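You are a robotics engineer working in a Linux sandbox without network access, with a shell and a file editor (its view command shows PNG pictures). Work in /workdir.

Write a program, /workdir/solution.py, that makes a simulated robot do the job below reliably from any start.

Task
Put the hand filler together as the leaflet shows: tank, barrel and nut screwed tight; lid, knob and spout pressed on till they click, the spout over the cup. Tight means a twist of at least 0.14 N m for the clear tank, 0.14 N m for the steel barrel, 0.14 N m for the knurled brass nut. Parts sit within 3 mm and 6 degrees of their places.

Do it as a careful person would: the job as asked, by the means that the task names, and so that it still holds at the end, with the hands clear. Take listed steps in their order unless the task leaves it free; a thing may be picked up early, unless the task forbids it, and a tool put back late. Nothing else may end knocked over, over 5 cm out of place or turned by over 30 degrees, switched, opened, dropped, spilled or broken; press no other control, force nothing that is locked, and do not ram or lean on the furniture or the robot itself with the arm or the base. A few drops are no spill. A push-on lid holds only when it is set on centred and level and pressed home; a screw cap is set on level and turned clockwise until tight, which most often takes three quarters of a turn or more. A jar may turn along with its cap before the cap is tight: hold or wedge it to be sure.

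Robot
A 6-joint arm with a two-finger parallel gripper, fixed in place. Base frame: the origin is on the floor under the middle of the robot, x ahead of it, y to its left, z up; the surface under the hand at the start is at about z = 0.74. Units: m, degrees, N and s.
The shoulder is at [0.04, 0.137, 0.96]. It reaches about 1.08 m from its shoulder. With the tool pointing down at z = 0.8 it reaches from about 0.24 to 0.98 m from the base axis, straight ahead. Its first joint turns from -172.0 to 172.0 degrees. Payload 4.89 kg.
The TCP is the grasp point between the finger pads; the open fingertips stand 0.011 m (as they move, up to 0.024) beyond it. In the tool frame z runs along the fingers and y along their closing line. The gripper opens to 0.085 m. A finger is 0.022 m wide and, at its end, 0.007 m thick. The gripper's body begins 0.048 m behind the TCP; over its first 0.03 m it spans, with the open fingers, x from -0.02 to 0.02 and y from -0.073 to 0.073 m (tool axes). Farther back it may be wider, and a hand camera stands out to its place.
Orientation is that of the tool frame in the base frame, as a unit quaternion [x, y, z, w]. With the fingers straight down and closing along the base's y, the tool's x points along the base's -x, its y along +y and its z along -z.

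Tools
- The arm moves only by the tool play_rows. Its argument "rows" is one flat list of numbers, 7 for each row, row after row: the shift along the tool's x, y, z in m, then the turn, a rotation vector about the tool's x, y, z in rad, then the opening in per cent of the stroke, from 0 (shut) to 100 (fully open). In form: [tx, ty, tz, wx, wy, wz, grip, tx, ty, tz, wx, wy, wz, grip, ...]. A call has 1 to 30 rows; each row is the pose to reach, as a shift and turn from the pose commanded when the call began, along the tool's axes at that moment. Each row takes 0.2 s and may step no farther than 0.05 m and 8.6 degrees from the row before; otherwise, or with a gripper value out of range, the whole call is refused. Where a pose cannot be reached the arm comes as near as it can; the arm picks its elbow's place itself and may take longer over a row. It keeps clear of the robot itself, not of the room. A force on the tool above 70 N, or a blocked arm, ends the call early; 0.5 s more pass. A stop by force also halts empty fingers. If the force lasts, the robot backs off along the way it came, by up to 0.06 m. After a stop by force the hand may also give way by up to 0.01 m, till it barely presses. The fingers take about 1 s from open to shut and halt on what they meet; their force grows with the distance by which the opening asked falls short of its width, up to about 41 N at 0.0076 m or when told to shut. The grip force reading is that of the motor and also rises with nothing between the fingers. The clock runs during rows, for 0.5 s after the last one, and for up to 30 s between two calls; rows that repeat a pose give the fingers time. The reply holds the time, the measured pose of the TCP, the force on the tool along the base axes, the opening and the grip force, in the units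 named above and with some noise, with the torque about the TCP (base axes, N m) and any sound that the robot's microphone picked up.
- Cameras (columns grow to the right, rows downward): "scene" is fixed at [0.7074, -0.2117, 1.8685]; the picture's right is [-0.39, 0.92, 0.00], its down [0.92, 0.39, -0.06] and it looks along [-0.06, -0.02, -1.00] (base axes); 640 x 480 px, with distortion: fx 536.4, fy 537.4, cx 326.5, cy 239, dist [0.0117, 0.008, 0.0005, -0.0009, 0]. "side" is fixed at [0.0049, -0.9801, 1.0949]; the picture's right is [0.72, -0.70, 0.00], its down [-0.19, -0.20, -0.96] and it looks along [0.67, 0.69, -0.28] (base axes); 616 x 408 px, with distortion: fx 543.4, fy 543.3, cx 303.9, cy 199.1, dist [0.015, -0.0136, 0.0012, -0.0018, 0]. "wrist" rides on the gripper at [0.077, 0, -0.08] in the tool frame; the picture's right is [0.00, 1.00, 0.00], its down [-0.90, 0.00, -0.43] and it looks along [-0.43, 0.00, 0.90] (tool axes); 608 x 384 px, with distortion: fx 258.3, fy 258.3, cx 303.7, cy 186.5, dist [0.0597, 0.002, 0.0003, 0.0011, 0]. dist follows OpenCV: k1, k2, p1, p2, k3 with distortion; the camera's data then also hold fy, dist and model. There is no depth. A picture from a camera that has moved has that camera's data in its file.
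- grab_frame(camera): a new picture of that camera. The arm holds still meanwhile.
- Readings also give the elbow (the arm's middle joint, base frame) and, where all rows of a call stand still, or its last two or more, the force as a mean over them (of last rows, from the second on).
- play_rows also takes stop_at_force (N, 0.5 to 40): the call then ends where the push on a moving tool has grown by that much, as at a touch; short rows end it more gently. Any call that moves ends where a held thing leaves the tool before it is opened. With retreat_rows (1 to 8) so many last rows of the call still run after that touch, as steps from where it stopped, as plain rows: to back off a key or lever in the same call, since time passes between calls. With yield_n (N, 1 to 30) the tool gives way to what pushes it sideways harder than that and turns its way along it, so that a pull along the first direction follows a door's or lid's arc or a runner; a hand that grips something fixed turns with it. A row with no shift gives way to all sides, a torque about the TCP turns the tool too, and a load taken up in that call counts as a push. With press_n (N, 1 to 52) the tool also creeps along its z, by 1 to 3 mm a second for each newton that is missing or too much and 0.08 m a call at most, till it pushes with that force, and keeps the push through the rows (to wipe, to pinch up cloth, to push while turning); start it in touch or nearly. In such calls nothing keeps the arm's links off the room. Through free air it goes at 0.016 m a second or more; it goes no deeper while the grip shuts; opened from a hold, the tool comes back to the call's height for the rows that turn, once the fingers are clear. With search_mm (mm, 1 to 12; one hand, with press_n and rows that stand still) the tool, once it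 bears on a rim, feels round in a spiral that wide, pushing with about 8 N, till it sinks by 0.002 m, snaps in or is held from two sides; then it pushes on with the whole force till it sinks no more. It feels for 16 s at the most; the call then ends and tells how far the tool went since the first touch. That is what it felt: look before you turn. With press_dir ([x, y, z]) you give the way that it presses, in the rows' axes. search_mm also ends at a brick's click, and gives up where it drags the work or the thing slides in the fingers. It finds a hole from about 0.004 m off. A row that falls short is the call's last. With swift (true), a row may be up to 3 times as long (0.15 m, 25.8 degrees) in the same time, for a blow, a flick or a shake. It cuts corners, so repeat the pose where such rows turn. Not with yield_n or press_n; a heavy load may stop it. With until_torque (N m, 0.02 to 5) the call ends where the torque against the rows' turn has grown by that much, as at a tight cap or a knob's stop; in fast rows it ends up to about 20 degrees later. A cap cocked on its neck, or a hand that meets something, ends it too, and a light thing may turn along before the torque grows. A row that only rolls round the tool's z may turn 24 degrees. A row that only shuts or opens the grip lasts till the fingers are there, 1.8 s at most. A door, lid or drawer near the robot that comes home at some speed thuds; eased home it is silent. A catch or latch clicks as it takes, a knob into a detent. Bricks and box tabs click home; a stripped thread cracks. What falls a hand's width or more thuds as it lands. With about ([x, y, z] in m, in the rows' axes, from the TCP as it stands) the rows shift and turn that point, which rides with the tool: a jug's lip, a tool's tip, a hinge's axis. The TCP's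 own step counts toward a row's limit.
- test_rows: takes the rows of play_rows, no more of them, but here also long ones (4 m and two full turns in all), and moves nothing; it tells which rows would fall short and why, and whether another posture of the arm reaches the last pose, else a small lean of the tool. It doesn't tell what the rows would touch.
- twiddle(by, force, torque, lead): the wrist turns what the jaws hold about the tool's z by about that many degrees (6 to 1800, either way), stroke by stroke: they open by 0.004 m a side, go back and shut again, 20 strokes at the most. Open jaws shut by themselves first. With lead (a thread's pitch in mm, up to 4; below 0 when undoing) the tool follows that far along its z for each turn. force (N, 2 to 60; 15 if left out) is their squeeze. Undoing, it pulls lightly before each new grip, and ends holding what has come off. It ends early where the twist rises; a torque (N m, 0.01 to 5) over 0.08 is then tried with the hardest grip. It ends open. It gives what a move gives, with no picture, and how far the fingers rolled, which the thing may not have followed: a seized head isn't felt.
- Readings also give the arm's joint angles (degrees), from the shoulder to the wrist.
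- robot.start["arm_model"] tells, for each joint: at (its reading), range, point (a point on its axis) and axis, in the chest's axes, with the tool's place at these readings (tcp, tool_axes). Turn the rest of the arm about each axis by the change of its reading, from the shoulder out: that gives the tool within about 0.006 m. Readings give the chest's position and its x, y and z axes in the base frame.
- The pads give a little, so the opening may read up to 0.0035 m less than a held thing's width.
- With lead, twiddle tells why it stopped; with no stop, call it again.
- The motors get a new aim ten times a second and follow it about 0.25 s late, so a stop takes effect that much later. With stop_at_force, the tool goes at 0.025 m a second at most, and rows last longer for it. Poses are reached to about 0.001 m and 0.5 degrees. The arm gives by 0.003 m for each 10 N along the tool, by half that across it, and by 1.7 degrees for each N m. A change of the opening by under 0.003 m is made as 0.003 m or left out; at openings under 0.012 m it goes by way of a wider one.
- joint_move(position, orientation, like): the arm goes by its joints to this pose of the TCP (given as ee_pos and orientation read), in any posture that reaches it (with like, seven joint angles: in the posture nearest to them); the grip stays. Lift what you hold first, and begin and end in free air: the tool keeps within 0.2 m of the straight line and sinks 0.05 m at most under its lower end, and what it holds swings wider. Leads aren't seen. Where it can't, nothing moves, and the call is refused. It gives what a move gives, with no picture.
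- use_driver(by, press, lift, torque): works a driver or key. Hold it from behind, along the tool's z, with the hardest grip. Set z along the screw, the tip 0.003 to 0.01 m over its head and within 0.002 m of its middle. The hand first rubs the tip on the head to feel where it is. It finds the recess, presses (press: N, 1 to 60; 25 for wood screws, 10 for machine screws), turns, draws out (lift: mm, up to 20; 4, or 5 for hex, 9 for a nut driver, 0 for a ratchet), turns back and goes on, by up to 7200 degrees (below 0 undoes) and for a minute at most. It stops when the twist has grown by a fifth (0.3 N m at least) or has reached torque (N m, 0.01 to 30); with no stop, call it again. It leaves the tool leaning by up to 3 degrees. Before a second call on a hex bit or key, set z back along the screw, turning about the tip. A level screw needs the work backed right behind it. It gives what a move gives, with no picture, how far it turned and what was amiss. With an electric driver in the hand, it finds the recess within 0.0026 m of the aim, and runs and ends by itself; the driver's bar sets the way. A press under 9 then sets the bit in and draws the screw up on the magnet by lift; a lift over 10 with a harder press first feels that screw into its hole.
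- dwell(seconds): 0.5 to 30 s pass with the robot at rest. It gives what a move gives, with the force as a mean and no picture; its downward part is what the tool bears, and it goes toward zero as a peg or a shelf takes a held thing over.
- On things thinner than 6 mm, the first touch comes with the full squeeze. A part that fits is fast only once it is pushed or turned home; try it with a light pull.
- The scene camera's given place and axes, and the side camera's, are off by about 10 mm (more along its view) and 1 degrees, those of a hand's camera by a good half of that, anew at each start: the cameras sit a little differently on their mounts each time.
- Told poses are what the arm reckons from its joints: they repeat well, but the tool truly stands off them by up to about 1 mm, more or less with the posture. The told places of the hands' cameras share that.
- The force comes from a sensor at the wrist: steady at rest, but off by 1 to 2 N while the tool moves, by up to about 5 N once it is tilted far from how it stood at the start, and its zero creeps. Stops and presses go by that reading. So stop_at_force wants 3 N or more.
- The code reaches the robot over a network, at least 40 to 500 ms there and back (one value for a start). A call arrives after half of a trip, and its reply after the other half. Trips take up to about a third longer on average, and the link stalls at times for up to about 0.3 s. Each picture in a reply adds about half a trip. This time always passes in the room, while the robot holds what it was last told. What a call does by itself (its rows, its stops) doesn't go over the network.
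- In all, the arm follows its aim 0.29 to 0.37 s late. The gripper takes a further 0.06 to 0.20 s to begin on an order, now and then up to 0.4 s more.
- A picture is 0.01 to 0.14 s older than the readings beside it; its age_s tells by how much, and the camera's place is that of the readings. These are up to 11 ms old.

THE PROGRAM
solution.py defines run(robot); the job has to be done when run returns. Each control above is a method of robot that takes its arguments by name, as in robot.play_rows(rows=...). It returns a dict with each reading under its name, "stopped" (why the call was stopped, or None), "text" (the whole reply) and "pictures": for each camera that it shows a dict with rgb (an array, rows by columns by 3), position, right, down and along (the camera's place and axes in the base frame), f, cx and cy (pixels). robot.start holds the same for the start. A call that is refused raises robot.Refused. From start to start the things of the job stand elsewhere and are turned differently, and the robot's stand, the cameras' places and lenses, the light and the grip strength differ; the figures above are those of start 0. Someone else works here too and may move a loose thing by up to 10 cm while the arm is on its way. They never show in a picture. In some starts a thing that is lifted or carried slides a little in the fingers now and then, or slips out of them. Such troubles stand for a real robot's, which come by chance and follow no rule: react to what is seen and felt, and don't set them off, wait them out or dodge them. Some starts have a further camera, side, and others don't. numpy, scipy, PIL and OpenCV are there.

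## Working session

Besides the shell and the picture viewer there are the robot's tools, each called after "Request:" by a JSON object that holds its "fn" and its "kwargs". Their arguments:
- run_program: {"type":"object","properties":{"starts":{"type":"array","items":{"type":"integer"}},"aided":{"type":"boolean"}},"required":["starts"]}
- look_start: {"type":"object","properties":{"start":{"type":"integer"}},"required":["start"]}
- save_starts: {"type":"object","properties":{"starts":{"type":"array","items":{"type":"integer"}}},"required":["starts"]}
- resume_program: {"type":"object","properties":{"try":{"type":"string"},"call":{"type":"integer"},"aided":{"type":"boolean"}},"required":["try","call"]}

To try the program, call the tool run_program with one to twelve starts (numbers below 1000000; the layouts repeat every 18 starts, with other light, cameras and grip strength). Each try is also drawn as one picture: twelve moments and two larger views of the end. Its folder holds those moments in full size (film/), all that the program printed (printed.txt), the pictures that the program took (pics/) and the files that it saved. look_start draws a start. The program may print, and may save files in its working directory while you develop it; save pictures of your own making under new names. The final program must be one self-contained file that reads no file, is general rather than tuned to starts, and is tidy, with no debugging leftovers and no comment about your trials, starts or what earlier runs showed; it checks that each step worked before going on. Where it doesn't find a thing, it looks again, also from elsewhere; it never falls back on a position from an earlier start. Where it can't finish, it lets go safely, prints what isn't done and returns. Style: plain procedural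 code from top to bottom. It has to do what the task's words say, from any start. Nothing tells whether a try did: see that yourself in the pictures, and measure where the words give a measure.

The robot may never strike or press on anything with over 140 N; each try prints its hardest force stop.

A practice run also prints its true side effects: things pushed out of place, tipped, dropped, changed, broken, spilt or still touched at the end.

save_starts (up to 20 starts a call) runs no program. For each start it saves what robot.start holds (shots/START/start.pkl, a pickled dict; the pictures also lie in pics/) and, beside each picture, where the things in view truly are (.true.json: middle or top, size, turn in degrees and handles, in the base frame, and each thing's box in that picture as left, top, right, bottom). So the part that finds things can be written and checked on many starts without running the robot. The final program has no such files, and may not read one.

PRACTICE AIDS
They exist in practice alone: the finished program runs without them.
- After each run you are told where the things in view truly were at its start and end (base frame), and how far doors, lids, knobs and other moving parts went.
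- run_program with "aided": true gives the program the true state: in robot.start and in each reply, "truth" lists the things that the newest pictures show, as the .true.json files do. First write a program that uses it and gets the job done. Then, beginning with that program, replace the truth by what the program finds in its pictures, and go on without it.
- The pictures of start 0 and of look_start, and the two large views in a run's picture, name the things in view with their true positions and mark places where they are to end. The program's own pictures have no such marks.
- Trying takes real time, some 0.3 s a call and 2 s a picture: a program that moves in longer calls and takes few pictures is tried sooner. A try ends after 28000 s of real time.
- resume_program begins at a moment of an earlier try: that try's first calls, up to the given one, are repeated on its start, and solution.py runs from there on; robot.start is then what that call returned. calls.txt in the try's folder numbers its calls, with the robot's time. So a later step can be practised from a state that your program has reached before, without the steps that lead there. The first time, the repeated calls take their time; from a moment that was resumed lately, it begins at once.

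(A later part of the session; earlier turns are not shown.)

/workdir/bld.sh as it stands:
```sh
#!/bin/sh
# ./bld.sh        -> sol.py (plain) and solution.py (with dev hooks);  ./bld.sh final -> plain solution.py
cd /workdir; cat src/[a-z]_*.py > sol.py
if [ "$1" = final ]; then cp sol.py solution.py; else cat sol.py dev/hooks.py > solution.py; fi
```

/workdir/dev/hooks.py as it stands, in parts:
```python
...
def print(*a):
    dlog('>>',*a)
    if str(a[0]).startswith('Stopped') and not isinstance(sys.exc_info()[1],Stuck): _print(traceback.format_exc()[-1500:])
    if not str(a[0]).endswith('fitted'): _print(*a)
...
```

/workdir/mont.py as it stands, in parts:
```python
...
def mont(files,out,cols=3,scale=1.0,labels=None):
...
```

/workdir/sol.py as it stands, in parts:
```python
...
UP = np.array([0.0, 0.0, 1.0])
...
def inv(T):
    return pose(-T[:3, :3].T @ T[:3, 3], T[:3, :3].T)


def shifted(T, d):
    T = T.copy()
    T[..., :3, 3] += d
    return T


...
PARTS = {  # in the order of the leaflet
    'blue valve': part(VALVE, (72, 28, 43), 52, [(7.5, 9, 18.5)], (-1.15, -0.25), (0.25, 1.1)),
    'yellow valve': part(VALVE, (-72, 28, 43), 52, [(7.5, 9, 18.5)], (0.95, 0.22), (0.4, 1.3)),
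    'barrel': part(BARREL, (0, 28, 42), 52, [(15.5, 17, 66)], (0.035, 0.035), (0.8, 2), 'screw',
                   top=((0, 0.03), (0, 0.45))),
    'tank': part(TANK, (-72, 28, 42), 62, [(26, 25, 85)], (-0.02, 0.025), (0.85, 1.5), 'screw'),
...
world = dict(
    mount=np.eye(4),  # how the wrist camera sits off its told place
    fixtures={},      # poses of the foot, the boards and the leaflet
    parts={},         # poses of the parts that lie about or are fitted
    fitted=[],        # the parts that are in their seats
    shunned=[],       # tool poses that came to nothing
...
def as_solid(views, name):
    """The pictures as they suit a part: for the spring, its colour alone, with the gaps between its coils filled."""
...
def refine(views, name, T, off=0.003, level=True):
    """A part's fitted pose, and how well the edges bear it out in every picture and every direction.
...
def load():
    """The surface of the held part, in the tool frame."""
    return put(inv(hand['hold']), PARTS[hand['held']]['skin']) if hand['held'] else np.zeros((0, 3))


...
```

```bash
cd /workdir && export OMP_NUM_THREADS=1 && (timeout 560 python t32.py 039_start40 20 > o_a.txt 2>&1; cat o_a.txt) && ./bld.sh && cat dev/scatter.py >> solution.py; cat lg.sh
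```

```text
yellow valve 1 1 1 1 2 1 1 2 1 1 2 1 2 1 1 2 2 2 71s
barrel 1 1 2 1 2 1 1 2 2 2 10s
tank 1 1 1 1 2 1 1 2 2 2 12s
spring 1 1 1 1 1 1 1 1 5s
strainer 1 1 2 1 2 1 1 2 2 2 18s
piston 1 1 2 1 2 1 1 2 2 2 38s
lid FAIL(180 r0.45 rel0 >180 >180 >180 >180 >180 >180) FAIL(180 r0.93 rel0 >180 >180 >180 >180 >180 >180) 4s
nut 1 1 1 1 2 1 1 1 2 2 96s
ring 1 1 1 1 1 1 1 1 23s
knob 1 1 2 1 2 1 1 2 2 2 78s
cup 1 1 2 1 2 1 1 2 2 2 14s
spout 0 0 0 0 0 0 0 0 2 2 2 2 2 2 2 2 1 1 2 1 2 1 1 2 1 1 2 1 2 1 1 2 121s
#!/bin/sh
grep -v -E "check |fit_part|prelook" runs/$1*/log.txt | sed -e 's/ lean / L/g; s/shift \[[-0. ]*\] swing -*0.0//; s/=> err.*v/v/; s/  */ /g; s/play_rows //' | cut -c1-${2:-150}
```

Request:
{"fn": "run_program", "kwargs": {"starts": [36,39,44,47,50,52], "aided": true}}

```text
start 36: the program ran to its end; ended at 2226 s after 741 calls; force stops 0; side effects: none; picture: runs/047_start36/film.png
truly, at the start (base frame, m): filler foot middle [0.623, -0.283, 0.766], turned 134.0 degrees; yellow valve middle [0.535, 0.077, 0.749], turned 103.0 degrees; blue valve middle [0.597, -0.68, 0.755], turned 59.0 degrees; green strainer middle [0.771, -0.007, 0.776], turned -118.0 degrees; brass spring middle [0.835, -0.656, 0.765], turned 125.0 degrees; piston middle [0.782, -0.611, 0.789], turned -89.0 degrees; red stop ring middle [0.724, -0.499, 0.752], turned 24.0 degrees; orange drip cup middle [0.65, -0.05, 0.764], turned -21.0 degrees; clear tank middle [0.801, 0.116, 0.772], turned 137.0 degrees; black tank lid middle [0.652, 0.054, 0.759], turned -176.0 degrees; steel barrel middle [0.77, -0.575, 0.762], turned -69.0 degrees; knurled brass nut middle [0.499, -0.505, 0.748], turned 86.0 degrees; black palm knob middle [0.531, -0.721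, 0.751], turned 30.0 degrees; white spout middle [0.687, -0.693, 0.756], turned -30.0 degrees
truly, at the end (base frame, m): filler foot middle [0.623, -0.283, 0.766], turned 134.0 degrees; yellow valve middle [0.654, -0.355, 0.792], turned 9.0 degrees; blue valve middle [0.597, -0.266, 0.79], turned 71.0 degrees; green strainer middle [0.653, -0.354, 0.836], turned -149.0 degrees; brass spring middle [0.603, -0.303, 0.811], turned 40.0 degrees; piston middle [0.604, -0.303, 0.867], turned 56.0 degrees; red stop ring middle [0.603, -0.303, 0.871], turned 67.0 degrees; orange drip cup middle [0.597, -0.208, 0.765], turned -153.0 degrees; clear tank middle [0.654, -0.354, 0.825], turned 55.0 degrees; black tank lid middle [0.654, -0.354, 0.873], turned 151.0 degrees; steel barrel middle [0.603, -0.303, 0.821], turned 88.0 degrees; knurled brass nut middle [0.603, -0.303, 0.857], turned -90.0 degrees; black palm knob middle [0.604, -0.303, 0.907], turned 96.0 degrees; white spout middle [0.571, -0.233, 0.805], turned 134.0 degrees; filler parts board middle [0.696, 0.026, 0.749], turned -93.0 degrees; hand filler leaflet middle [0.956, -0.27, 0.873], turned -90.0 degrees
scattered piston [ 0.4 -0.5  0.7]
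scattered spring [ 0.5 -0.4  0.7]
scattered yellow valve [ 0.4 -0.4  0.7]
scattered knob [ 0.4 -0.6  0.7]
scattered cup [ 0.6 -0.4  0.7]
after scatter [('piston', 93), (np.str_('spring'), 90), (np.str_('yellow valve'), 135), (np.str_('knob'), 90), (np.str_('cup'), 85)]
spring: the spring left the fingers
cup: the cup left the fingers
spout: the spout left the fingers
spout: the spout did not go into its seat
The hand filler is together.
END calls 741 clock 2226.2 cpu 365 fitted 13

start 39: the program ran to its end; ended at 2090 s after 657 calls; force stops 0; side effects: none; picture: runs/047_start39/film.png
truly, at the start (base frame, m): filler foot middle [0.384, 0.563, 0.766], turned 107.0 degrees; yellow valve middle [0.098, 0.443, 0.753], turned -80.0 degrees; blue valve middle [0.565, 0.413, 0.749], turned 75.0 degrees; green strainer middle [0.055, 0.633, 0.776], turned -67.0 degrees; brass spring middle [0.562, 0.581, 0.761], turned -114.0 degrees; piston middle [0.673, 0.677, 0.789], turned -2.0 degrees; red stop ring middle [0.825, 0.659, 0.746], turned -35.0 degrees; orange drip cup middle [-0.031, 0.594, 0.764], turned -97.0 degrees; clear tank middle [0.022, 0.741, 0.766], turned -99.0 degrees; black tank lid middle [-0.001, 0.516, 0.759], turned 41.0 degrees; steel barrel middle [0.623, 0.698, 0.763], turned -73.0 degrees; knurled brass nut middle [0.65, 0.488, 0.754], turned 113.0 degrees; black palm knob middle [0.558, 0.34, 0.751], turned -38.0 degrees; white spout middle [0.755, 0.593, 0.756], turned -105.0 degrees
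truly, at the end (base frame, m): filler foot middle [0.383, 0.563, 0.766], turned 106.0 degrees; yellow valve middle [0.376, 0.486, 0.792], turned -34.0 degrees; blue valve middle [0.336, 0.624, 0.792], turned 2.0 degrees; green strainer middle [0.376, 0.486, 0.836], turned -57.0 degrees; brass spring middle [0.356, 0.555, 0.811], turned -106.0 degrees; piston middle [0.356, 0.555, 0.867], turned 130.0 degrees; red stop ring middle [0.356, 0.555, 0.871], turned -17.0 degrees; orange drip cup middle [0.395, 0.641, 0.765], turned -150.0 degrees; clear tank middle [0.377, 0.486, 0.825], turned -112.0 degrees; black tank lid middle [0.377, 0.486, 0.873], turned -6.0 degrees; steel barrel middle [0.357, 0.555, 0.821], turned 164.0 degrees; knurled brass nut middle [0.357, 0.555, 0.857], turned -63.0 degrees; black palm knob middle [0.356, 0.555, 0.907], turned -6.0 degrees; white spout middle [0.361, 0.632, 0.805], turned 108.0 degrees; hand filler leaflet middle [0.354, 0.861, 0.873], turned -1.0 degrees; filler fittings board middle [0.671, 0.592, 0.755], turned -2.0 degrees
scattered piston [0.3 0.5 0.7]
scattered blue valve [0.1 0.6 0.7]
scattered strainer [0.3 0.4 0.7]
scattered lid [0.6 0.3 0.7]
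scattered yellow valve [0.5 0.3 0.7]
after scatter [('piston', 93), (np.str_('blue valve'), 71), (np.str_('strainer'), 0), (np.str_('lid'), 25), (np.str_('yellow valve'), 90)]
The hand filler is together.
END calls 657 clock 2090.0 cpu 363 fitted 13

start 44: the program ran to its end; ended at 2167 s after 668 calls; force stops 0; side effects: none; picture: runs/047_start44/film.png
truly, at the start (base frame, m): filler foot middle [0.575, -0.184, 0.766], turned -159.0 degrees; yellow valve middle [0.506, 0.164, 0.755], turned -125.0 degrees; blue valve middle [0.545, -0.379, 0.749], turned -27.0 degrees; green strainer middle [0.693, 0.066, 0.776], turned 148.0 degrees; brass spring middle [0.569, -0.536, 0.761], turned 90.0 degrees; piston middle [0.718, -0.525, 0.789], turned -90.0 degrees; red stop ring middle [0.603, -0.672, 0.746], turned 82.0 degrees; orange drip cup middle [0.584, 0.084, 0.764], turned 157.0 degrees; clear tank middle [0.732, 0.372, 0.766], turned -107.0 degrees; black tank lid middle [0.586, 0.165, 0.759], turned -67.0 degrees; steel barrel middle [0.634, -0.507, 0.762], turned 165.0 degrees; knurled brass nut middle [0.429, -0.41, 0.748], turned -38.0 degrees; black palm knob middle [0.476, -0.577, 0.751], turned -92.0 degrees; white spout middle [0.747, -0.442, 0.756], turned -87.0 degrees
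truly, at the end (base frame, m): filler foot middle [0.575, -0.184, 0.766], turned -159.0 degrees; yellow valve middle [0.652, -0.184, 0.792], turned -152.0 degrees; blue valve middle [0.518, -0.235, 0.792], turned 28.0 degrees; green strainer middle [0.653, -0.184, 0.836], turned 133.0 degrees; brass spring middle [0.585, -0.21, 0.811], turned 97.0 degrees; piston middle [0.585, -0.21, 0.867], turned 104.0 degrees; red stop ring middle [0.585, -0.21, 0.871], turned 21.0 degrees; orange drip cup middle [0.495, -0.177, 0.765], turned 179.0 degrees; clear tank middle [0.652, -0.185, 0.825], turned 136.0 degrees; black tank lid middle [0.652, -0.185, 0.873], turned -32.0 degrees; steel barrel middle [0.585, -0.21, 0.821], turned 171.0 degrees; knurled brass nut middle [0.585, -0.21, 0.857], turned 157.0 degrees; black palm knob middle [0.585, -0.21, 0.907], turned -66.0 degrees; white spout middle [0.509, -0.212, 0.805], turned -160.0 degrees; filler parts board middle [0.62, 0.084, 0.749], turned -88.0 degrees; filler fittings board middle [0.633, -0.525, 0.755], turned -90.0 degrees
scattered piston [ 0.6 -0.3  0.7]
scattered cup [0.6 0.1 0.7]
scattered lid [ 0.3 -0.4  0.7]
scattered ring [ 0.6 -0.4  0.7]
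scattered knob [0.8 0.  0.7]
after scatter [('piston', 83), (np.str_('cup'), 85), (np.str_('lid'), 0), (np.str_('ring'), 90), (np.str_('knob'), 32)]
piston: the fingers did not close on the piston as they should
piston: the fingers did not close on the piston as they should
The hand filler is together.
END calls 668 clock 2166.9 cpu 560 fitted 13

start 47: the program ran to its end; ended at 1629 s after 564 calls; force stops 0; side effects: none; picture: runs/047_start47/film.png
truly, at the start (base frame, m): filler foot middle [0.733, -0.309, 0.766], turned -92.0 degrees; yellow valve middle [0.583, -0.133, 0.755], turned -56.0 degrees; blue valve middle [0.61, -0.599, 0.755], turned -82.0 degrees; green strainer middle [0.744, -0.122, 0.776], turned 22.0 degrees; brass spring middle [0.696, -0.559, 0.761], turned -176.0 degrees; piston middle [0.786, -0.608, 0.789], turned -89.0 degrees; red stop ring middle [0.774, -0.551, 0.752], turned -177.0 degrees; orange drip cup middle [0.792, -0.023, 0.764], turned 87.0 degrees; clear tank middle [0.646, -0.112, 0.772], turned -113.0 degrees; black tank lid middle [0.657, 0.005, 0.759], turned 44.0 degrees; steel barrel middle [0.653, -0.593, 0.762], turned 99.0 degrees; knurled brass nut middle [0.498, -0.519, 0.748], turned 17.0 degrees; black palm knob middle [0.41, -0.568, 0.751], turned -30.0 degrees; white spout middle [0.679, -0.686, 0.756], turned 128.0 degrees; filler parts board middle [0.673, -0.017, 0.749], turned -91.0 degrees
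truly, at the end (base frame, m): filler foot middle [0.733, -0.309, 0.766], turned -91.0 degrees; yellow valve middle [0.763, -0.238, 0.792], turned -86.0 degrees; blue valve middle [0.758, -0.381, 0.792], turned -55.0 degrees; green strainer middle [0.762, -0.237, 0.836], turned 19.0 degrees; brass spring middle [0.761, -0.31, 0.811], turned -156.0 degrees; piston middle [0.761, -0.309, 0.867], turned 77.0 degrees; red stop ring middle [0.761, -0.31, 0.871], turned -152.0 degrees; orange drip cup middle [0.697, -0.38, 0.765], turned -161.0 degrees; clear tank middle [0.763, -0.238, 0.825], turned -6.0 degrees; black tank lid middle [0.763, -0.238, 0.873], turned 67.0 degrees; steel barrel middle [0.761, -0.31, 0.821], turned 100.0 degrees; knurled brass nut middle [0.761, -0.31, 0.857], turned -79.0 degrees; black palm knob middle [0.761, -0.309, 0.907], turned 7.0 degrees; white spout middle [0.733, -0.382, 0.805], turned -89.0 degrees; filler fittings board middle [0.701, -0.609, 0.755], turned -89.0 degrees; hand filler leaflet middle [0.983, -0.331, 0.873], turned -90.0 degrees
scattered piston [ 0.4 -0.4  0.7]
scattered cup [ 0.5 -0.6  0.7]
scattered nut [ 0.5 -0.3  0.7]
scattered lid [ 0.5 -0.3  0.7]
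scattered ring [ 0.6 -0.4  0.7]
after scatter [('piston', 93), (np.str_('cup'), 0), (np.str_('nut'), 0), (np.str_('lid'), 0), (np.str_('ring'), 0)]
barrel: the barrel left the fingers
tank: the tank left the fingers
tank: the tank left the fingers
piston: the piston left the fingers
The hand filler is together.
END calls 564 clock 1628.8 cpu 343 fitted 13

start 50: the program ran to its end; ended at 1760 s after 632 calls; force stops 0; side effects: none; picture: runs/047_start50/film.png
truly, at the start (base frame, m): filler foot middle [0.726, -0.274, 0.766], turned 179.0 degrees; yellow valve middle [0.608, -0.025, 0.755], turned 173.0 degrees; blue valve middle [0.617, -0.478, 0.753], turned 89.0 degrees; green strainer middle [0.792, -0.012, 0.776], turned -67.0 degrees; brass spring middle [0.783, -0.67, 0.761], turned -69.0 degrees; piston middle [0.827, -0.567, 0.789], turned -89.0 degrees; red stop ring middle [0.722, -0.518, 0.752], turned 178.0 degrees; orange drip cup middle [0.683, 0.041, 0.764], turned -119.0 degrees; clear tank middle [0.779, 0.101, 0.772], turned 66.0 degrees; black tank lid middle [0.701, 0.129, 0.759], turned 138.0 degrees; steel barrel middle [0.832, -0.455, 0.762], turned 82.0 degrees; knurled brass nut middle [0.657, -0.571, 0.754], turned -89.0 degrees; black palm knob middle [0.52, -0.425, 0.751], turned -133.0 degrees; white spout middle [0.693, -0.665, 0.756], turned -176.0 degrees; filler parts board middle [0.722, 0.045, 0.749], turned -108.0 degrees
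truly, at the end (base frame, m): filler foot middle [0.726, -0.274, 0.766], turned 179.0 degrees; yellow valve middle [0.797, -0.303, 0.792], turned 70.0 degrees; blue valve middle [0.653, -0.301, 0.792], turned -54.0 degrees; green strainer middle [0.797, -0.303, 0.836], turned -82.0 degrees; brass spring middle [0.725, -0.302, 0.811], turned -34.0 degrees; piston middle [0.725, -0.302, 0.867], turned -32.0 degrees; red stop ring middle [0.725, -0.302, 0.871], turned -82.0 degrees; orange drip cup middle [0.654, -0.239, 0.765], turned -154.0 degrees; clear tank middle [0.797, -0.304, 0.825], turned 96.0 degrees; black tank lid middle [0.797, -0.304, 0.873], turned 0.0 degrees; steel barrel middle [0.725, -0.302, 0.821], turned -171.0 degrees; knurled brass nut middle [0.725, -0.302, 0.857], turned 109.0 degrees; black palm knob middle [0.725, -0.302, 0.907], turned -159.0 degrees; white spout middle [0.654, -0.275, 0.805], turned 178.0 degrees; filler parts board middle [0.722, 0.045, 0.749], turned -108.0 degrees; hand filler leaflet middle [1.015, -0.266, 0.873], turned -88.0 degrees
scatter piston the piston left the fingers
scattered knob [ 0.6 -0.2  0.7]
scattered lid [ 0.7 -0.5  0.7]
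scattered ring [ 0.7 -0.1  0.7]
scattered blue valve [ 0.5 -0.4  0.7]
after scatter [('piston', 93), (np.str_('knob'), 0), (np.str_('lid'), 15), (np.str_('ring'), 180), (np.str_('blue valve'), 180)]
tank: the tank is not where it was
lid: the lid left the fingers
lid: the lid left the fingers
The hand filler is together.
END calls 632 clock 1759.8 cpu 318 fitted 13

start 52: the program ran to its end; ended at 1528 s after 519 calls; force stops 0; side effects: none; picture: runs/047_start52/film.png
truly, at the start (base frame, m): filler foot middle [0.404, 0.584, 0.766], turned -95.0 degrees; yellow valve middle [0.047, 0.463, 0.755], turned 154.0 degrees; blue valve middle [0.667, 0.426, 0.749], turned -39.0 degrees; green strainer middle [0.119, 0.682, 0.776], turned 96.0 degrees; brass spring middle [0.588, 0.524, 0.761], turned 166.0 degrees; piston middle [0.675, 0.668, 0.789], turned 0.0 degrees; red stop ring middle [0.65, 0.63, 0.752], turned -71.0 degrees; orange drip cup middle [0.172, 0.593, 0.764], turned 79.0 degrees; clear tank middle [-0.029, 0.654, 0.772], turned -21.0 degrees; black tank lid middle [0.001, 0.529, 0.759], turned 67.0 degrees; steel barrel middle [0.762, 0.551, 0.762], turned -138.0 degrees; knurled brass nut middle [0.646, 0.508, 0.754], turned -123.0 degrees; black palm knob middle [0.528, 0.493, 0.751], turned 105.0 degrees; white spout middle [0.755, 0.642, 0.768], turned 0.0 degrees
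truly, at the end (base frame, m): filler foot middle [0.404, 0.584, 0.766], turned -95.0 degrees; yellow valve middle [0.438, 0.653, 0.792], turned -143.0 degrees; blue valve middle [0.425, 0.51, 0.792], turned -93.0 degrees; green strainer middle [0.438, 0.653, 0.836], turned -138.0 degrees; brass spring middle [0.432, 0.58, 0.811], turned -121.0 degrees; piston middle [0.432, 0.582, 0.867], turned -39.0 degrees; red stop ring middle [0.432, 0.582, 0.871], turned -67.0 degrees; orange drip cup middle [0.363, 0.516, 0.765], turned 55.0 degrees; clear tank middle [0.439, 0.653, 0.825], turned 36.0 degrees; black tank lid middle [0.439, 0.653, 0.873], turned 41.0 degrees; steel barrel middle [0.432, 0.581, 0.821], turned -128.0 degrees; knurled brass nut middle [0.432, 0.581, 0.857], turned 81.0 degrees; black palm knob middle [0.432, 0.582, 0.907], turned 142.0 degrees; white spout middle [0.4, 0.513, 0.805], turned -97.0 degrees; filler parts board middle [0.079, 0.596, 0.749], turned 4.0 degrees; filler fittings board middle [0.675, 0.583, 0.755], turned 0.0 degrees
scattered piston [0.5 0.5 0.7]
scattered strainer [0.1 0.7 0.7]
scattered spring [0.  0.5 0.7]
scattered yellow valve [0.4 0.8 0.7]
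scatter knob the fingers met something on the way to the knob
after scatter [('piston', 84), (np.str_('strainer'), 107), (np.str_('spring'), 0), (np.str_('yellow valve'), 90), (np.str_('knob'), 0)]
The hand filler is together.
END calls 519 clock 1527.6 cpu 273 fitted 13
```

```bash
cd /workdir; awk '/fit_part cup/,0' runs/047_start36/log.txt | sed -e 's/ lean / L/g; s/  */ /g; s/play_rows //' | cut -c1-170; ls runs/047_start36 | head -5; cat mont.py | head -30
```

```text
 542 1701 fit_part cup
 546 1714 study -> cup 0.32 err [-0. -0.8 -0.1] L86/86 v143 
 546 1714 plan_fitting -> None 
 546 1714 plan_standing -> merit -11.1 slant 45 tilt 41>45 side 7.5 tipz 27.3 r 0.62 tgt L0 
 548 1720 prelook 0.44 shift [-0.5 0.3 -0.2] err [-0.6 -0.5 0.7] L86/86 v144
 552 1728 pick -> gap 38.5 F [-2.4 1.9 1. ] 
 556 1740 ~ stopped in row 6: touch F [-0.3 0.9 1.8] gap 38.5 
 556 1740 lower -> left 7.3 F [-0.3 0.9 1.8] 
 563 1756 study -> cup 0.37 err [-0. 0.1 0.5] L0/0 v146 
 563 1756 plan_fitting -> merit 6.7 slant 0 tilt 0>0 side 7.5 tipz 28.5 r 0.56 tgt L0 
 565 1760 prelook 0.70 shift [-0.1 -1.1 0.1] err [-0.1 -1. 0.1] L0/0 v147
 569 1768 pick -> gap 38.8 F [-0.2 0.9 -0.1] 
 570 1772 ~ stopped in row 14: the held thing left the tool ['heard: thud'] F [-0.3 0.7 0.2] gap 0.0 
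 570 1772 >> cup: the cup left the fingers
 574 1781 check foot 0.48 shift [ 0.5 0.2 -0.2] err [ 0.5 -0.7 0.2]
 574 1781 study -> cup 0.00 err [ 0.4 132.3 -2.9] L85/85 v149 
 574 1781 study -> cup 0.26 err [ 0.2 -0.9 0.1] L84/85 v149 
 578 1793 study -> cup 0.36 err [ 0.2 -1.2 -0.1] L85/85 v151 
 578 1793 plan_fitting -> None 
 578 1793 plan_standing -> merit -10.1 slant 24 tilt 61>24 side 7.5 tipz 28.8 r 0.62 tgt L0 
 581 1804 prelook 0.64 shift [-0.3 -0. -0. ] err [-0.1 -1.2 0.3] L85/85 v152
 585 1813 pick -> gap 39.2 F [-0.6 1.6 1.3] 
 589 1824 ~ stopped in row 7: touch F [-0.7 1.6 1.8] gap 39.2 
 589 1824 lower -> left 8.2 F [-0.7 1.6 1.8] 
 595 1835 study -> cup 0.41 err [-0.3 -0.6 0.3] L0/0 v154 
 595 1835 plan_fitting -> merit 6.7 slant 0 tilt 0>0 side 7.5 tipz 28.5 r 0.56 tgt L0 
 597 1843 prelook 0.68 shift [ 0.1 -0.1 0. ] err [-0.2 -0.7 0. ] L0/0 v155
 601 1852 pick -> gap 38.8 F [ 0.1 0.6 -0.3] 
 604 1859 check foot 0.34 shift [ 0.4 -0.5 -0.1] err [ 0.8 -1.2 0. ]
 605 1861 aim_at_seat -> hold err [ 0.9 -0.2 0.3] L0/0 v156 
 606 1863 ~ stopped in row 6: touch F [-0.3 0.8 1.3] gap 38.8 
 606 1863 lower -> left 3.2 F [-0.3 0.8 1.3] 
 612 1873 check foot 0.37 shift [-0.4 0.8 0.4] err [ 0.5 -0.5 0.5]
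 612 1873 study -> cup 0.42 err [ 0.1 -0.2 0.7] L0/0 v158 
 612 1873 locate -> off seat [0.5 0.4 0.3] 
 612 1873 >> cup: fitted
 612 1873 fit_part spout
 617 1889 check fittings board 0.52 shift [-0.6 0.1 0. ] err [-0.4 -1.2 0.7]
 617 1889 study -> spout 0.40 err [ 0.2 -0.4 2.1] L90/90 v160 
 617 1889 plan_fitting -> None 
 617 1889 plan_standing -> merit -21.4 slant 55 tilt 40>55 side 3.0 tipz 19.3 r 0.91 tgt L0 
 619 1898 prelook 0.45 shift [0.7 0.5 0.2] err [0.9 0.1 0.9] L90/90 v161
 623 1907 pick -> gap 30.1 F [-3. 1.7 0.6] 
 627 1920 ~ stopped in row 6: touch F [-1. 0.7 1.6] gap 30.1 
 627 1920 lower -> left 6.8 F [-1. 0.7 1.6] 
 634 1938 study -> spout 0.30 err [-0.2 0.4 0.4] L0/0 v163 
 634 1938 plan_fitting -> merit 10.4 slant 0 tilt 0>0 side 7.5 tipz 18.2 r 0.56 tgt L0 
 636 1945 prelook 0.46 shift [-0.8 0.2 -0. ] err [-0.9 0.6 0.5] L0/0 v164
 640 1954 pick -> gap 29.7 F [-0.4 0.9 0.1] 
 641 1958 ~ stopped in row 18: the held thing left the tool F [-0.6 0.3 0.6] gap 0.0 
 641 1958 >> spout: the spout left the fingers
 645 1965 check foot 0.43 shift [-0.2 -0. -0. ] err [ 0.3 -0.5 0.4]
 645 1965 study -> spout 0.35 err [-0.4 -1.2 -0. ] L91/90 v166 
 645 1965 plan_fitting -> None 
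 645 1965 plan_standing -> merit -7.1 slant 55 tilt 36>55 side 7.5 tipz 15.2 r 0.48 tgt L0 
 648 1979 prelook 0.43 shift [-0.8 0.1 0.1] err [-1.2 -1.2 0.2] L91/90 v167
 652 1987 pick -> gap 29.0 F [ 1.1 0.9 -0.9] 
 656 1999 ~ stopped in row 7: touch F [-0.6 1.4 2.9] gap 29.0 
 656 1999 lower -> left 5.5 F [-0.6 1.4 2.9] 
 663 2017 study -> spout 0.37 err [ 0.7 -0.9 0.4] L0/0 v169 
 663 2017 plan_fitting -> merit 10.1 slant 0 tilt 0>0 side 7.5 tipz 18.2 r 0.54 tgt L0 
 665 2024 prelook 0.58 shift [-0.6 -0.1 -0. ] err [ 0.1 -1. 0.5] L0/0 v170
 669 2032 pick -> gap 29.0 F [-0.6 0.9 -0.2] 
 672 2041 check foot 0.48 shift [ 0.3 0.5 -0.5] err [ 0.6 -0. -0. ]
 673 2043 aim_at_seat -> hold err [12.2 -1.4 31.7] L0/35 v171 
 674 2045 ~ stopped in row 5: touch F [-0.6 0.8 0.2] gap 28.7 
 674 2045 lower -> left 22.7 F [-0.6 0.8 0.2] 
 675 2048 ~ F [-1. 1. 3.4] gap 28.7 z 842.2
 676 2066 ~ F [-2.8 5.2 7.2] gap 29.0 [0.0048, 0.0014, -0.0055] z 835.1
 677 2067 ~ stopped in row 3: touch F [1. 2. 1.3] gap 29.0 
 677 2067 lower -> left 14.1 F [1. 2. 1.3] 
 678 2070 ~ F [1.2 1.5 3.7] gap 29.0 z 834.9
 680 2074 >> spout: the spout did not go into its seat
 683 2082 ~ stopped in row 3: touch F [-0.1 0.4 1.4] gap 29.7 
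 683 2082 lower -> left 12.5 F [-0.1 0.4 1.4] 
 689 2094 study -> spout 0.06 err [-0.1 4.7 6.9] L90/90 v173 
 689 2094 study -> spout 0.31 err [-0.4 -0.3 0.8] L90/90 v173 
 689 2094 plan_fitting -> None 
 689 2094 plan_standing -> merit -5.8 slant 55 tilt 35>55 side 7.5 tipz 15.2 r 0.55 tgt L0 
 692 2109 prelook 0.23 shift [ 0.1 -0.3 0. ] err [-0.3 -0.5 -0.1] L90/90 v174
 696 2117 pick -> gap 29.0 F [-0.3 2.1 -0.2] 
 700 2129 ~ stopped in row 7: touch F [-0.7 1.7 1.7] gap 29.0 
 700 2129 lower -> left 6.5 F [-0.7 1.7 1.7] 
 707 2147 study -> spout 0.34 err [ 0.6 -1. 0.1] L0/0 v176 
 707 2147 plan_fitting -> merit 10.1 slant 0 tilt 0>0 side 7.5 tipz 18.2 r 0.56 tgt L0 
 709 2153 prelook 0.57 shift [-0.7 -0.1 -0. ] err [-0.1 -1.1 0.5] L0/0 v177
 713 2161 pick -> gap 29.0 F [-0.3 0.7 -0.7] 
 716 2171 check foot 0.54 shift [-0.1 0.2 0.1] err [0.5 0.2 0.1]
 717 2173 aim_at_seat -> hold err [ 0.7 -0.3 0.1] L0/0 v178 
 718 2177 ~ stopped in row 14: touch F [-0.1 0.8 1.1] gap 29.0 
 718 2177 lower -> left 4.5 F [-0.1 0.8 1.1] 
 725 2187 ~ ['heard: snap'] F [-1.8 0.5 17.3] gap 29.0 
 727 2190 press_home -> True F [-2.1 -1.2 8. ] 
 735 2207 check foot 0.47 shift [ 0. -0.7 0.1] err [ 0.5 -0.5 0.2]
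 735 2207 study -> spout 0.29 err [ 0.2 -0.9 -0.4] L0/0 v180 
 735 2207 locate -> off seat [ 0.4 0.1 -0. ] 
 735 2207 >> spout: fitted
 740 2222 check foot 0.39 shift [-0.1 -0.2 0.2] err [ 0.4 -0.7 0.3]
 740 2222 study -> cup 0.51 err [ 0.2 -0. 0.9] L1/0 v182 
 740 2222 >> The hand filler is together.
 741 2226 >> END calls 741 clock 2226.2 cpu 365 fitted 13
calls.txt
film
film.png
log.txt
pics
import sys,cv2,numpy as np
def mont(files,out,cols=3,scale=1.0,labels=None):
    ims=[cv2.imread(f) if isinstance(f,str) else f for f in files]
    ims=[cv2.resize(i,None,fx=scale,fy=scale,interpolation=cv2.INTER_CUBIC if scale>1 else cv2.INTER_AREA) for i in ims]
    h=max(i.shape[0] for i in ims);w=max(i.shape[1] for i in ims)
    rows=(len(ims)+cols-1)//cols
    M=np.zeros((h*rows,w*cols,3),np.uint8)
    for k,i in enumerate(ims):
        i=i.copy()
        lab=labels[k] if labels else (files[k][-28:] if isinstance(files[k],str) else '')
        cv2.putText(i,lab,(3,12),0,0.4,(0,255,255),1)
        M[(k//cols)*h:(k//cols)*h+i.shape[0],(k%cols)*w:(k%cols)*w+i.shape[1]]=i
    cv2.imwrite(out,M)
if __name__=='__main__':
    mont(sys.argv[4:],sys.argv[1],int(sys.argv[2]),float(sys.argv[3]))
def pk(f):
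    import pickle
    return pickle.load(open(f,'rb'))
```

View /workdir/runs/047_start36/film.png

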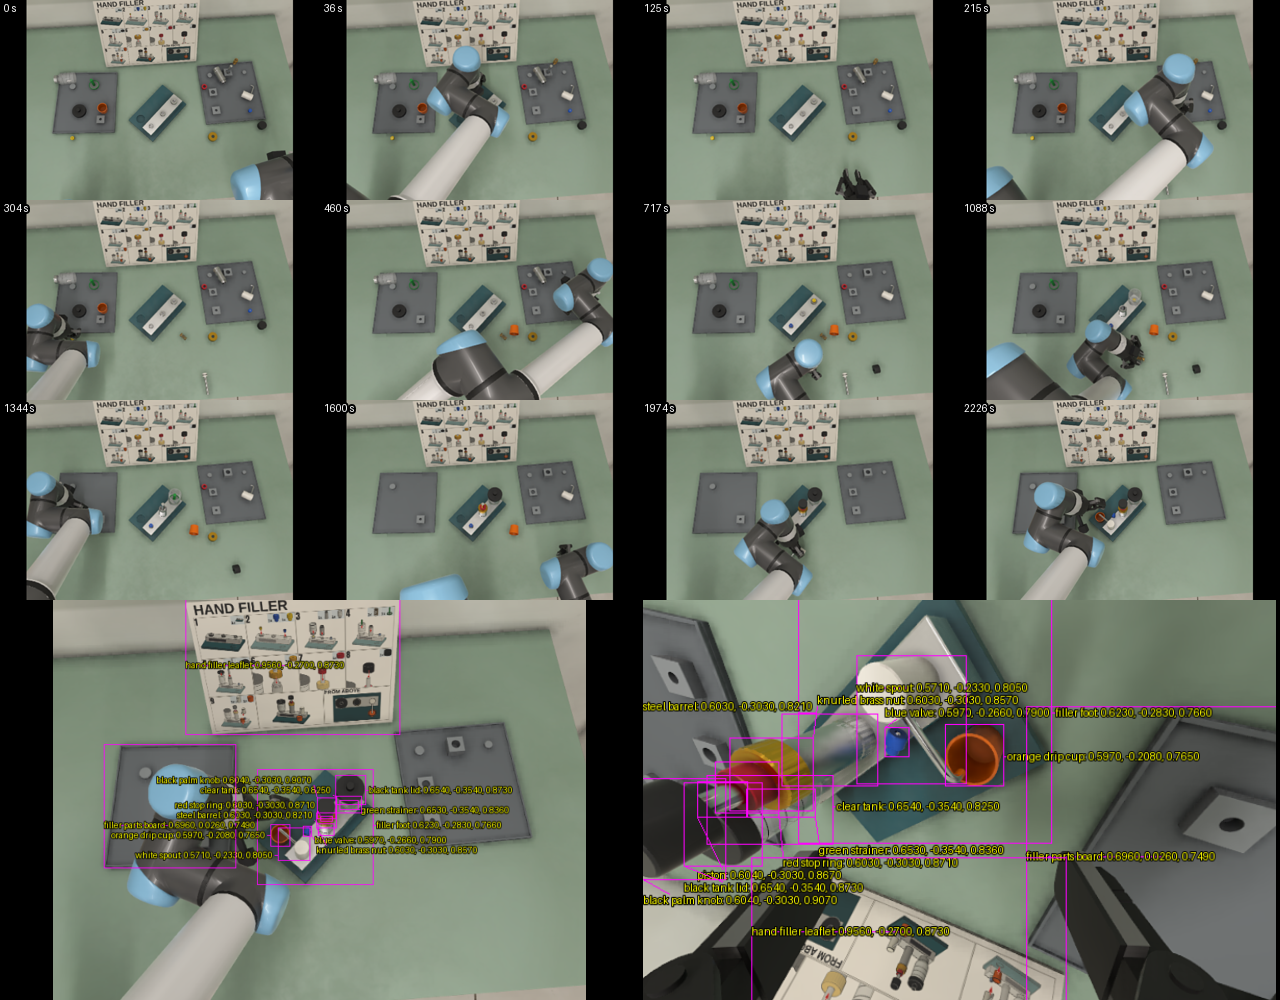

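```bash
cd /workdir && cat > t38.py <<'EOF'
from t21 import *
import re
d='runs/047_start36'
for k in range(164,180):
    t={x['name']:x for x in pk(d+'/v%03d.pkl'%k)['truth']}
    print(k,'call',pk(d+'/v%03d.pkl'%k)['call'],[(n[:4],np.round(t[n]['centre'],3).tolist(),t[n].get('tilt')) for n in ('blue valve','white spout') if n in t])
mont([load(d+'/v%03d.pkl'%k)['d']['rgb'][...,::-1] for k in (170,171,177,178)],'v/a.png',2,1.0,['170','171','177','178'])
rows=[]
for f in sorted(glob.glob('runs/0[2-4][0-9]_*/log.txt')):
    part=None
    for l in open(f):
        m=re.search(r'fit_part (.*)',l); part=m[1].strip() if m else part
        m=re.search(r'aim_at_seat -> hold err \[(.*)\] lean (\d+)/(\d+) v(\d+)',l)
        if m: rows.append((f[5:-8],part,np.array(m[1].split(),float),int(m[3]),int(m[4])))
print(len(rows)); pickle.dump(rows,open('holds.pkl','wb'))
for r in rows:
    if np.linalg.norm(r[2])>3.5 or 4<r[3]<176: print(r)
EOF
OMP_NUM_THREADS=1 python t38.py; du -sh runs; ls runs/02*/v100.pkl runs/03*/v100.pkl 2>/dev/null | wc -l
```

```text
164 call 636 [('blue', [0.553, -0.251, 0.792], 0), ('whit', [0.419, -0.408, 0.762], 0)]
165 call 643 [('blue', [0.553, -0.251, 0.792], 0), ('whit', [0.437, -0.262, 0.75], 90)]
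166 call 645 [('blue', [0.553, -0.251, 0.792], 0), ('whit', [0.437, -0.262, 0.75], 90)]
167 call 648 [('blue', [0.553, -0.251, 0.792], 0), ('whit', [0.437, -0.262, 0.75], 90)]
168 call 661 [('blue', [0.553, -0.251, 0.792], 0), ('whit', [0.405, -0.399, 0.762], 0)]
169 call 663 [('blue', [0.553, -0.251, 0.792], 0), ('whit', [0.405, -0.399, 0.762], 0)]
170 call 665 [('blue', [0.553, -0.251, 0.792], 0), ('whit', [0.405, -0.399, 0.762], 0)]
171 call 672 [('blue', [0.56, -0.254, 0.798], 62), ('whit', [0.559, -0.233, 0.809], 35)]
172 call 687 [('blue', [0.597, -0.266, 0.79], 90), ('whit', [0.415, -0.42, 0.75], 90)]
173 call 689 [('blue', [0.597, -0.266, 0.79], 90), ('whit', [0.415, -0.42, 0.75], 90)]
174 call 692 [('blue', [0.597, -0.266, 0.79], 90), ('whit', [0.415, -0.42, 0.75], 90)]
175 call 705 [('blue', [0.597, -0.266, 0.79], 90), ('whit', [0.42, -0.415, 0.762], 0)]
176 call 707 [('blue', [0.597, -0.266, 0.79], 90), ('whit', [0.42, -0.415, 0.762], 0)]
177 call 709 [('blue', [0.597, -0.266, 0.79], 90), ('whit', [0.42, -0.415, 0.762], 0)]
178 call 716 [('blue', [0.597, -0.266, 0.79], 90), ('whit', [0.571, -0.233, 0.84], 0)]
179 call 732 [('blue', [0.597, -0.266, 0.79], 90), ('whit', [0.571, -0.233, 0.805], 0)]
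544
('027_start112', 'yellow valve', array([-0.1,  1.4, -0.7]), 7, 24)
('027_start112', 'barrel', array([-2.7,  2.5,  0.3]), 1, 33)
('027_start112', 'spring', array([-0.5,  2.7,  1. ]), 5, 48)
('027_start112', 'strainer', array([-1.5,  2.3, -3.1]), 1, 53)
('027_start112', 'piston', array([-3.8,  4.8, -6.8]), 1, 85)
('027_start125', 'spout', array([-1.2, -1.1, 17.7]), 1, 126)
('030_start136', 'knob', array([-0.2, -0.2,  5.7]), 1, 83)
('031_start147', 'spring', array([ 0.9, -0. ,  2.3]), 5, 100)
('037_start10', 'strainer', array([ 0.5, -0.8,  3.5]), 1, 72)
('047_start36', 'spout', array([12.2, -1.4, 31.7]), 35, 171)
7.7G	runs
47
```

View /workdir/v/a.png

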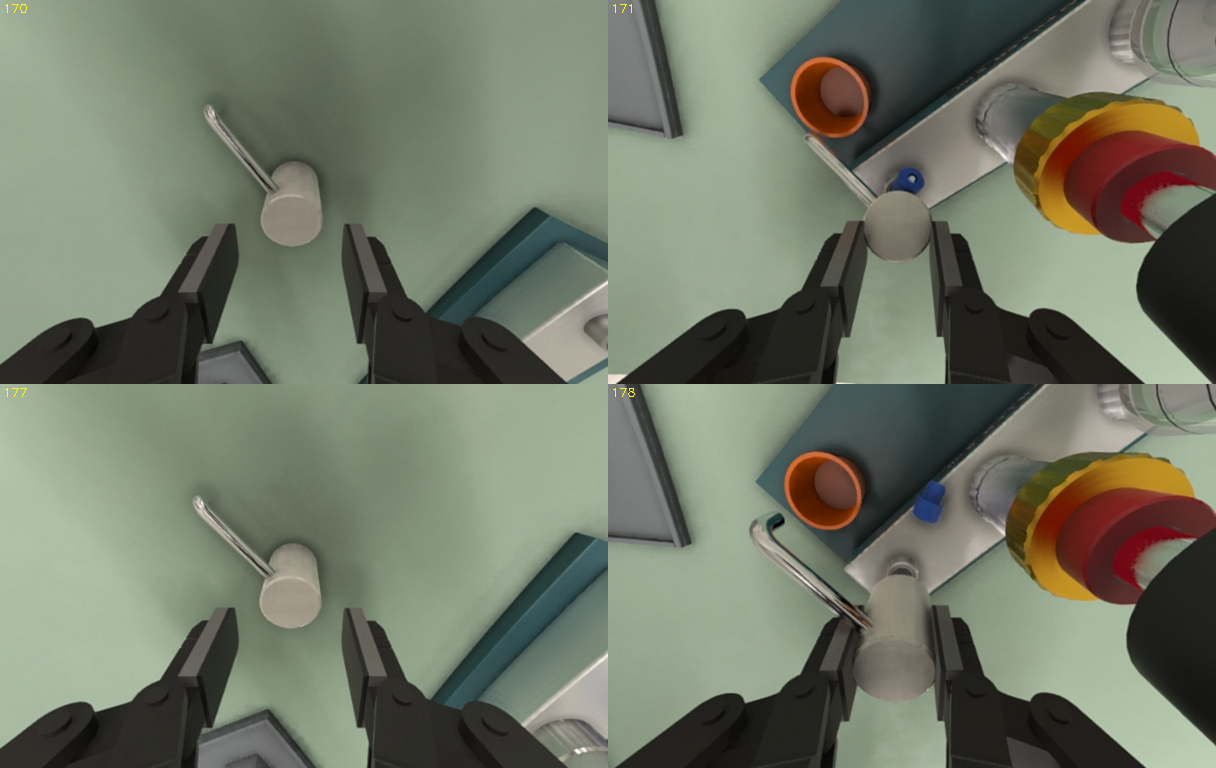

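```bash
cd /workdir && cat > t39.py <<'EOF'
from t21 import *
import collections
rows=pk('holds.pkl'); half=int(sys.argv[1]); out=[]
for run_,name,err,tilt,k in rows[half::2]:
    f='runs/%s/v%03d.pkl'%(run_,k)
    try: d=pk(f); world.update(d['world']); v=load(f)
    except Exception as e: continue
    if d.get('held')!=name: continue
    P=PARTS[name]; T=v['tool']@inv(d['hold']); seen=as_solid([v],name); res=[]
    for up in (0,0.010,0.016,0.03):
        A=shifted(T,UP*up)
        res.append(refine([v],name,A,0.001)[1])
    out.append((run_,name,k,float(np.linalg.norm(err)),res))
pickle.dump(out,open('o%d.pkl'%(half+5),'wb'))
EOF
export OMP_NUM_THREADS=1; time (python t39.py 0 & python t39.py 1; wait); python - <<'EOF'
import pickle,numpy as np
np.set_printoptions(precision=2,suppress=True,linewidth=200)
O=pickle.load(open('o5.pkl','rb'))+pickle.load(open('o6.pkl','rb'))
for n in dict.fromkeys(o[1] for o in O):
    R=np.array([o[4] for o in O if o[1]==n and o[3]<3.5])
    print('%-13s'%n,len(R),'good min/5%/med',np.percentile(R[:,0],[0,5,50]),' slid10 med/max',np.percentile(R[:,1],[50,100]),'16',np.percentile(R[:,2],[50,100]),'30',np.percentile(R[:,3],[50,100]))
for o in O:
    if o[3]>=3.5: print(o[:3],round(o[3],1),np.array(o[4]))
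EOF
```

```text
blue valve    45 good min/5%/med [0.18 0.19 0.24]  slid10 med/max [0.11 0.16] 16 [0.08 0.16] 30 [0.07 0.16]
barrel        42 good min/5%/med [0.21 0.24 0.34]  slid10 med/max [0.18 0.23] 16 [0.17 0.23] 30 [0.12 0.16]
spring        43 good min/5%/med [0.05 0.07 0.24]  slid10 med/max [0.06 0.1 ] 16 [0.06 0.08] 30 [0.05 0.08]
strainer      42 good min/5%/med [0.19 0.24 0.45]  slid10 med/max [0.19 0.23] 16 [0.15 0.2 ] 30 [0.1  0.13]
piston        39 good min/5%/med [0.27 0.27 0.36]  slid10 med/max [0.24 0.37] 16 [0.19 0.33] 30 [0.1  0.17]
yellow valve  45 good min/5%/med [0.1  0.19 0.27]  slid10 med/max [0.1  0.18] 16 [0.08 0.14] 30 [0.07 0.15]
tank          43 good min/5%/med [0.2  0.31 0.4 ]  slid10 med/max [0.19 0.25] 16 [0.25 0.33] 30 [0.24 0.28]
lid           39 good min/5%/med [0.21 0.28 0.39]  slid10 med/max [0.12 0.19] 16 [0.16 0.23] 30 [0.09 0.14]
ring          39 good min/5%/med [0.09 0.24 0.33]  slid10 med/max [0.1  0.16] 16 [0.11 0.2 ] 30 [0.1  0.17]
cup           41 good min/5%/med [0.25 0.38 0.49]  slid10 med/max [0.11 0.22] 16 [0.08 0.12] 30 [0.11 0.2 ]
nut           39 good min/5%/med [0.3  0.33 0.41]  slid10 med/max [0.08 0.13] 16 [0.13 0.17] 30 [0.1  0.16]
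knob          39 good min/5%/med [0.21 0.23 0.38]  slid10 med/max [0.09 0.13] 16 [0.07 0.13] 30 [0.1  0.14]
spout         41 good min/5%/med [0.21 0.23 0.3 ]  slid10 med/max [0.09 0.16] 16 [0.07 0.13] 30 [0.08 0.15]
('027_start112', 'barrel', 33) 3.7 [0.23 0.15 0.13 0.09]
('027_start112', 'piston', 85) 9.1 [0.15 0.11 0.11 0.11]
('027_start125', 'spout', 126) 17.8 [0.08 0.14 0.11 0.18]
('027_start112', 'strainer', 53) 4.1 [0.16 0.19 0.17 0.06]
('030_start136', 'knob', 83) 5.7 [0.1  0.13 0.12 0.11]
('037_start10', 'strainer', 72) 3.6 [0.45 0.21 0.14 0.13]
('047_start36', 'spout', 171) 34.0 [0.11 0.04 0.04 0.07]
real	0m21.155s
user	0m40.880s
sys	0m0.712s
```

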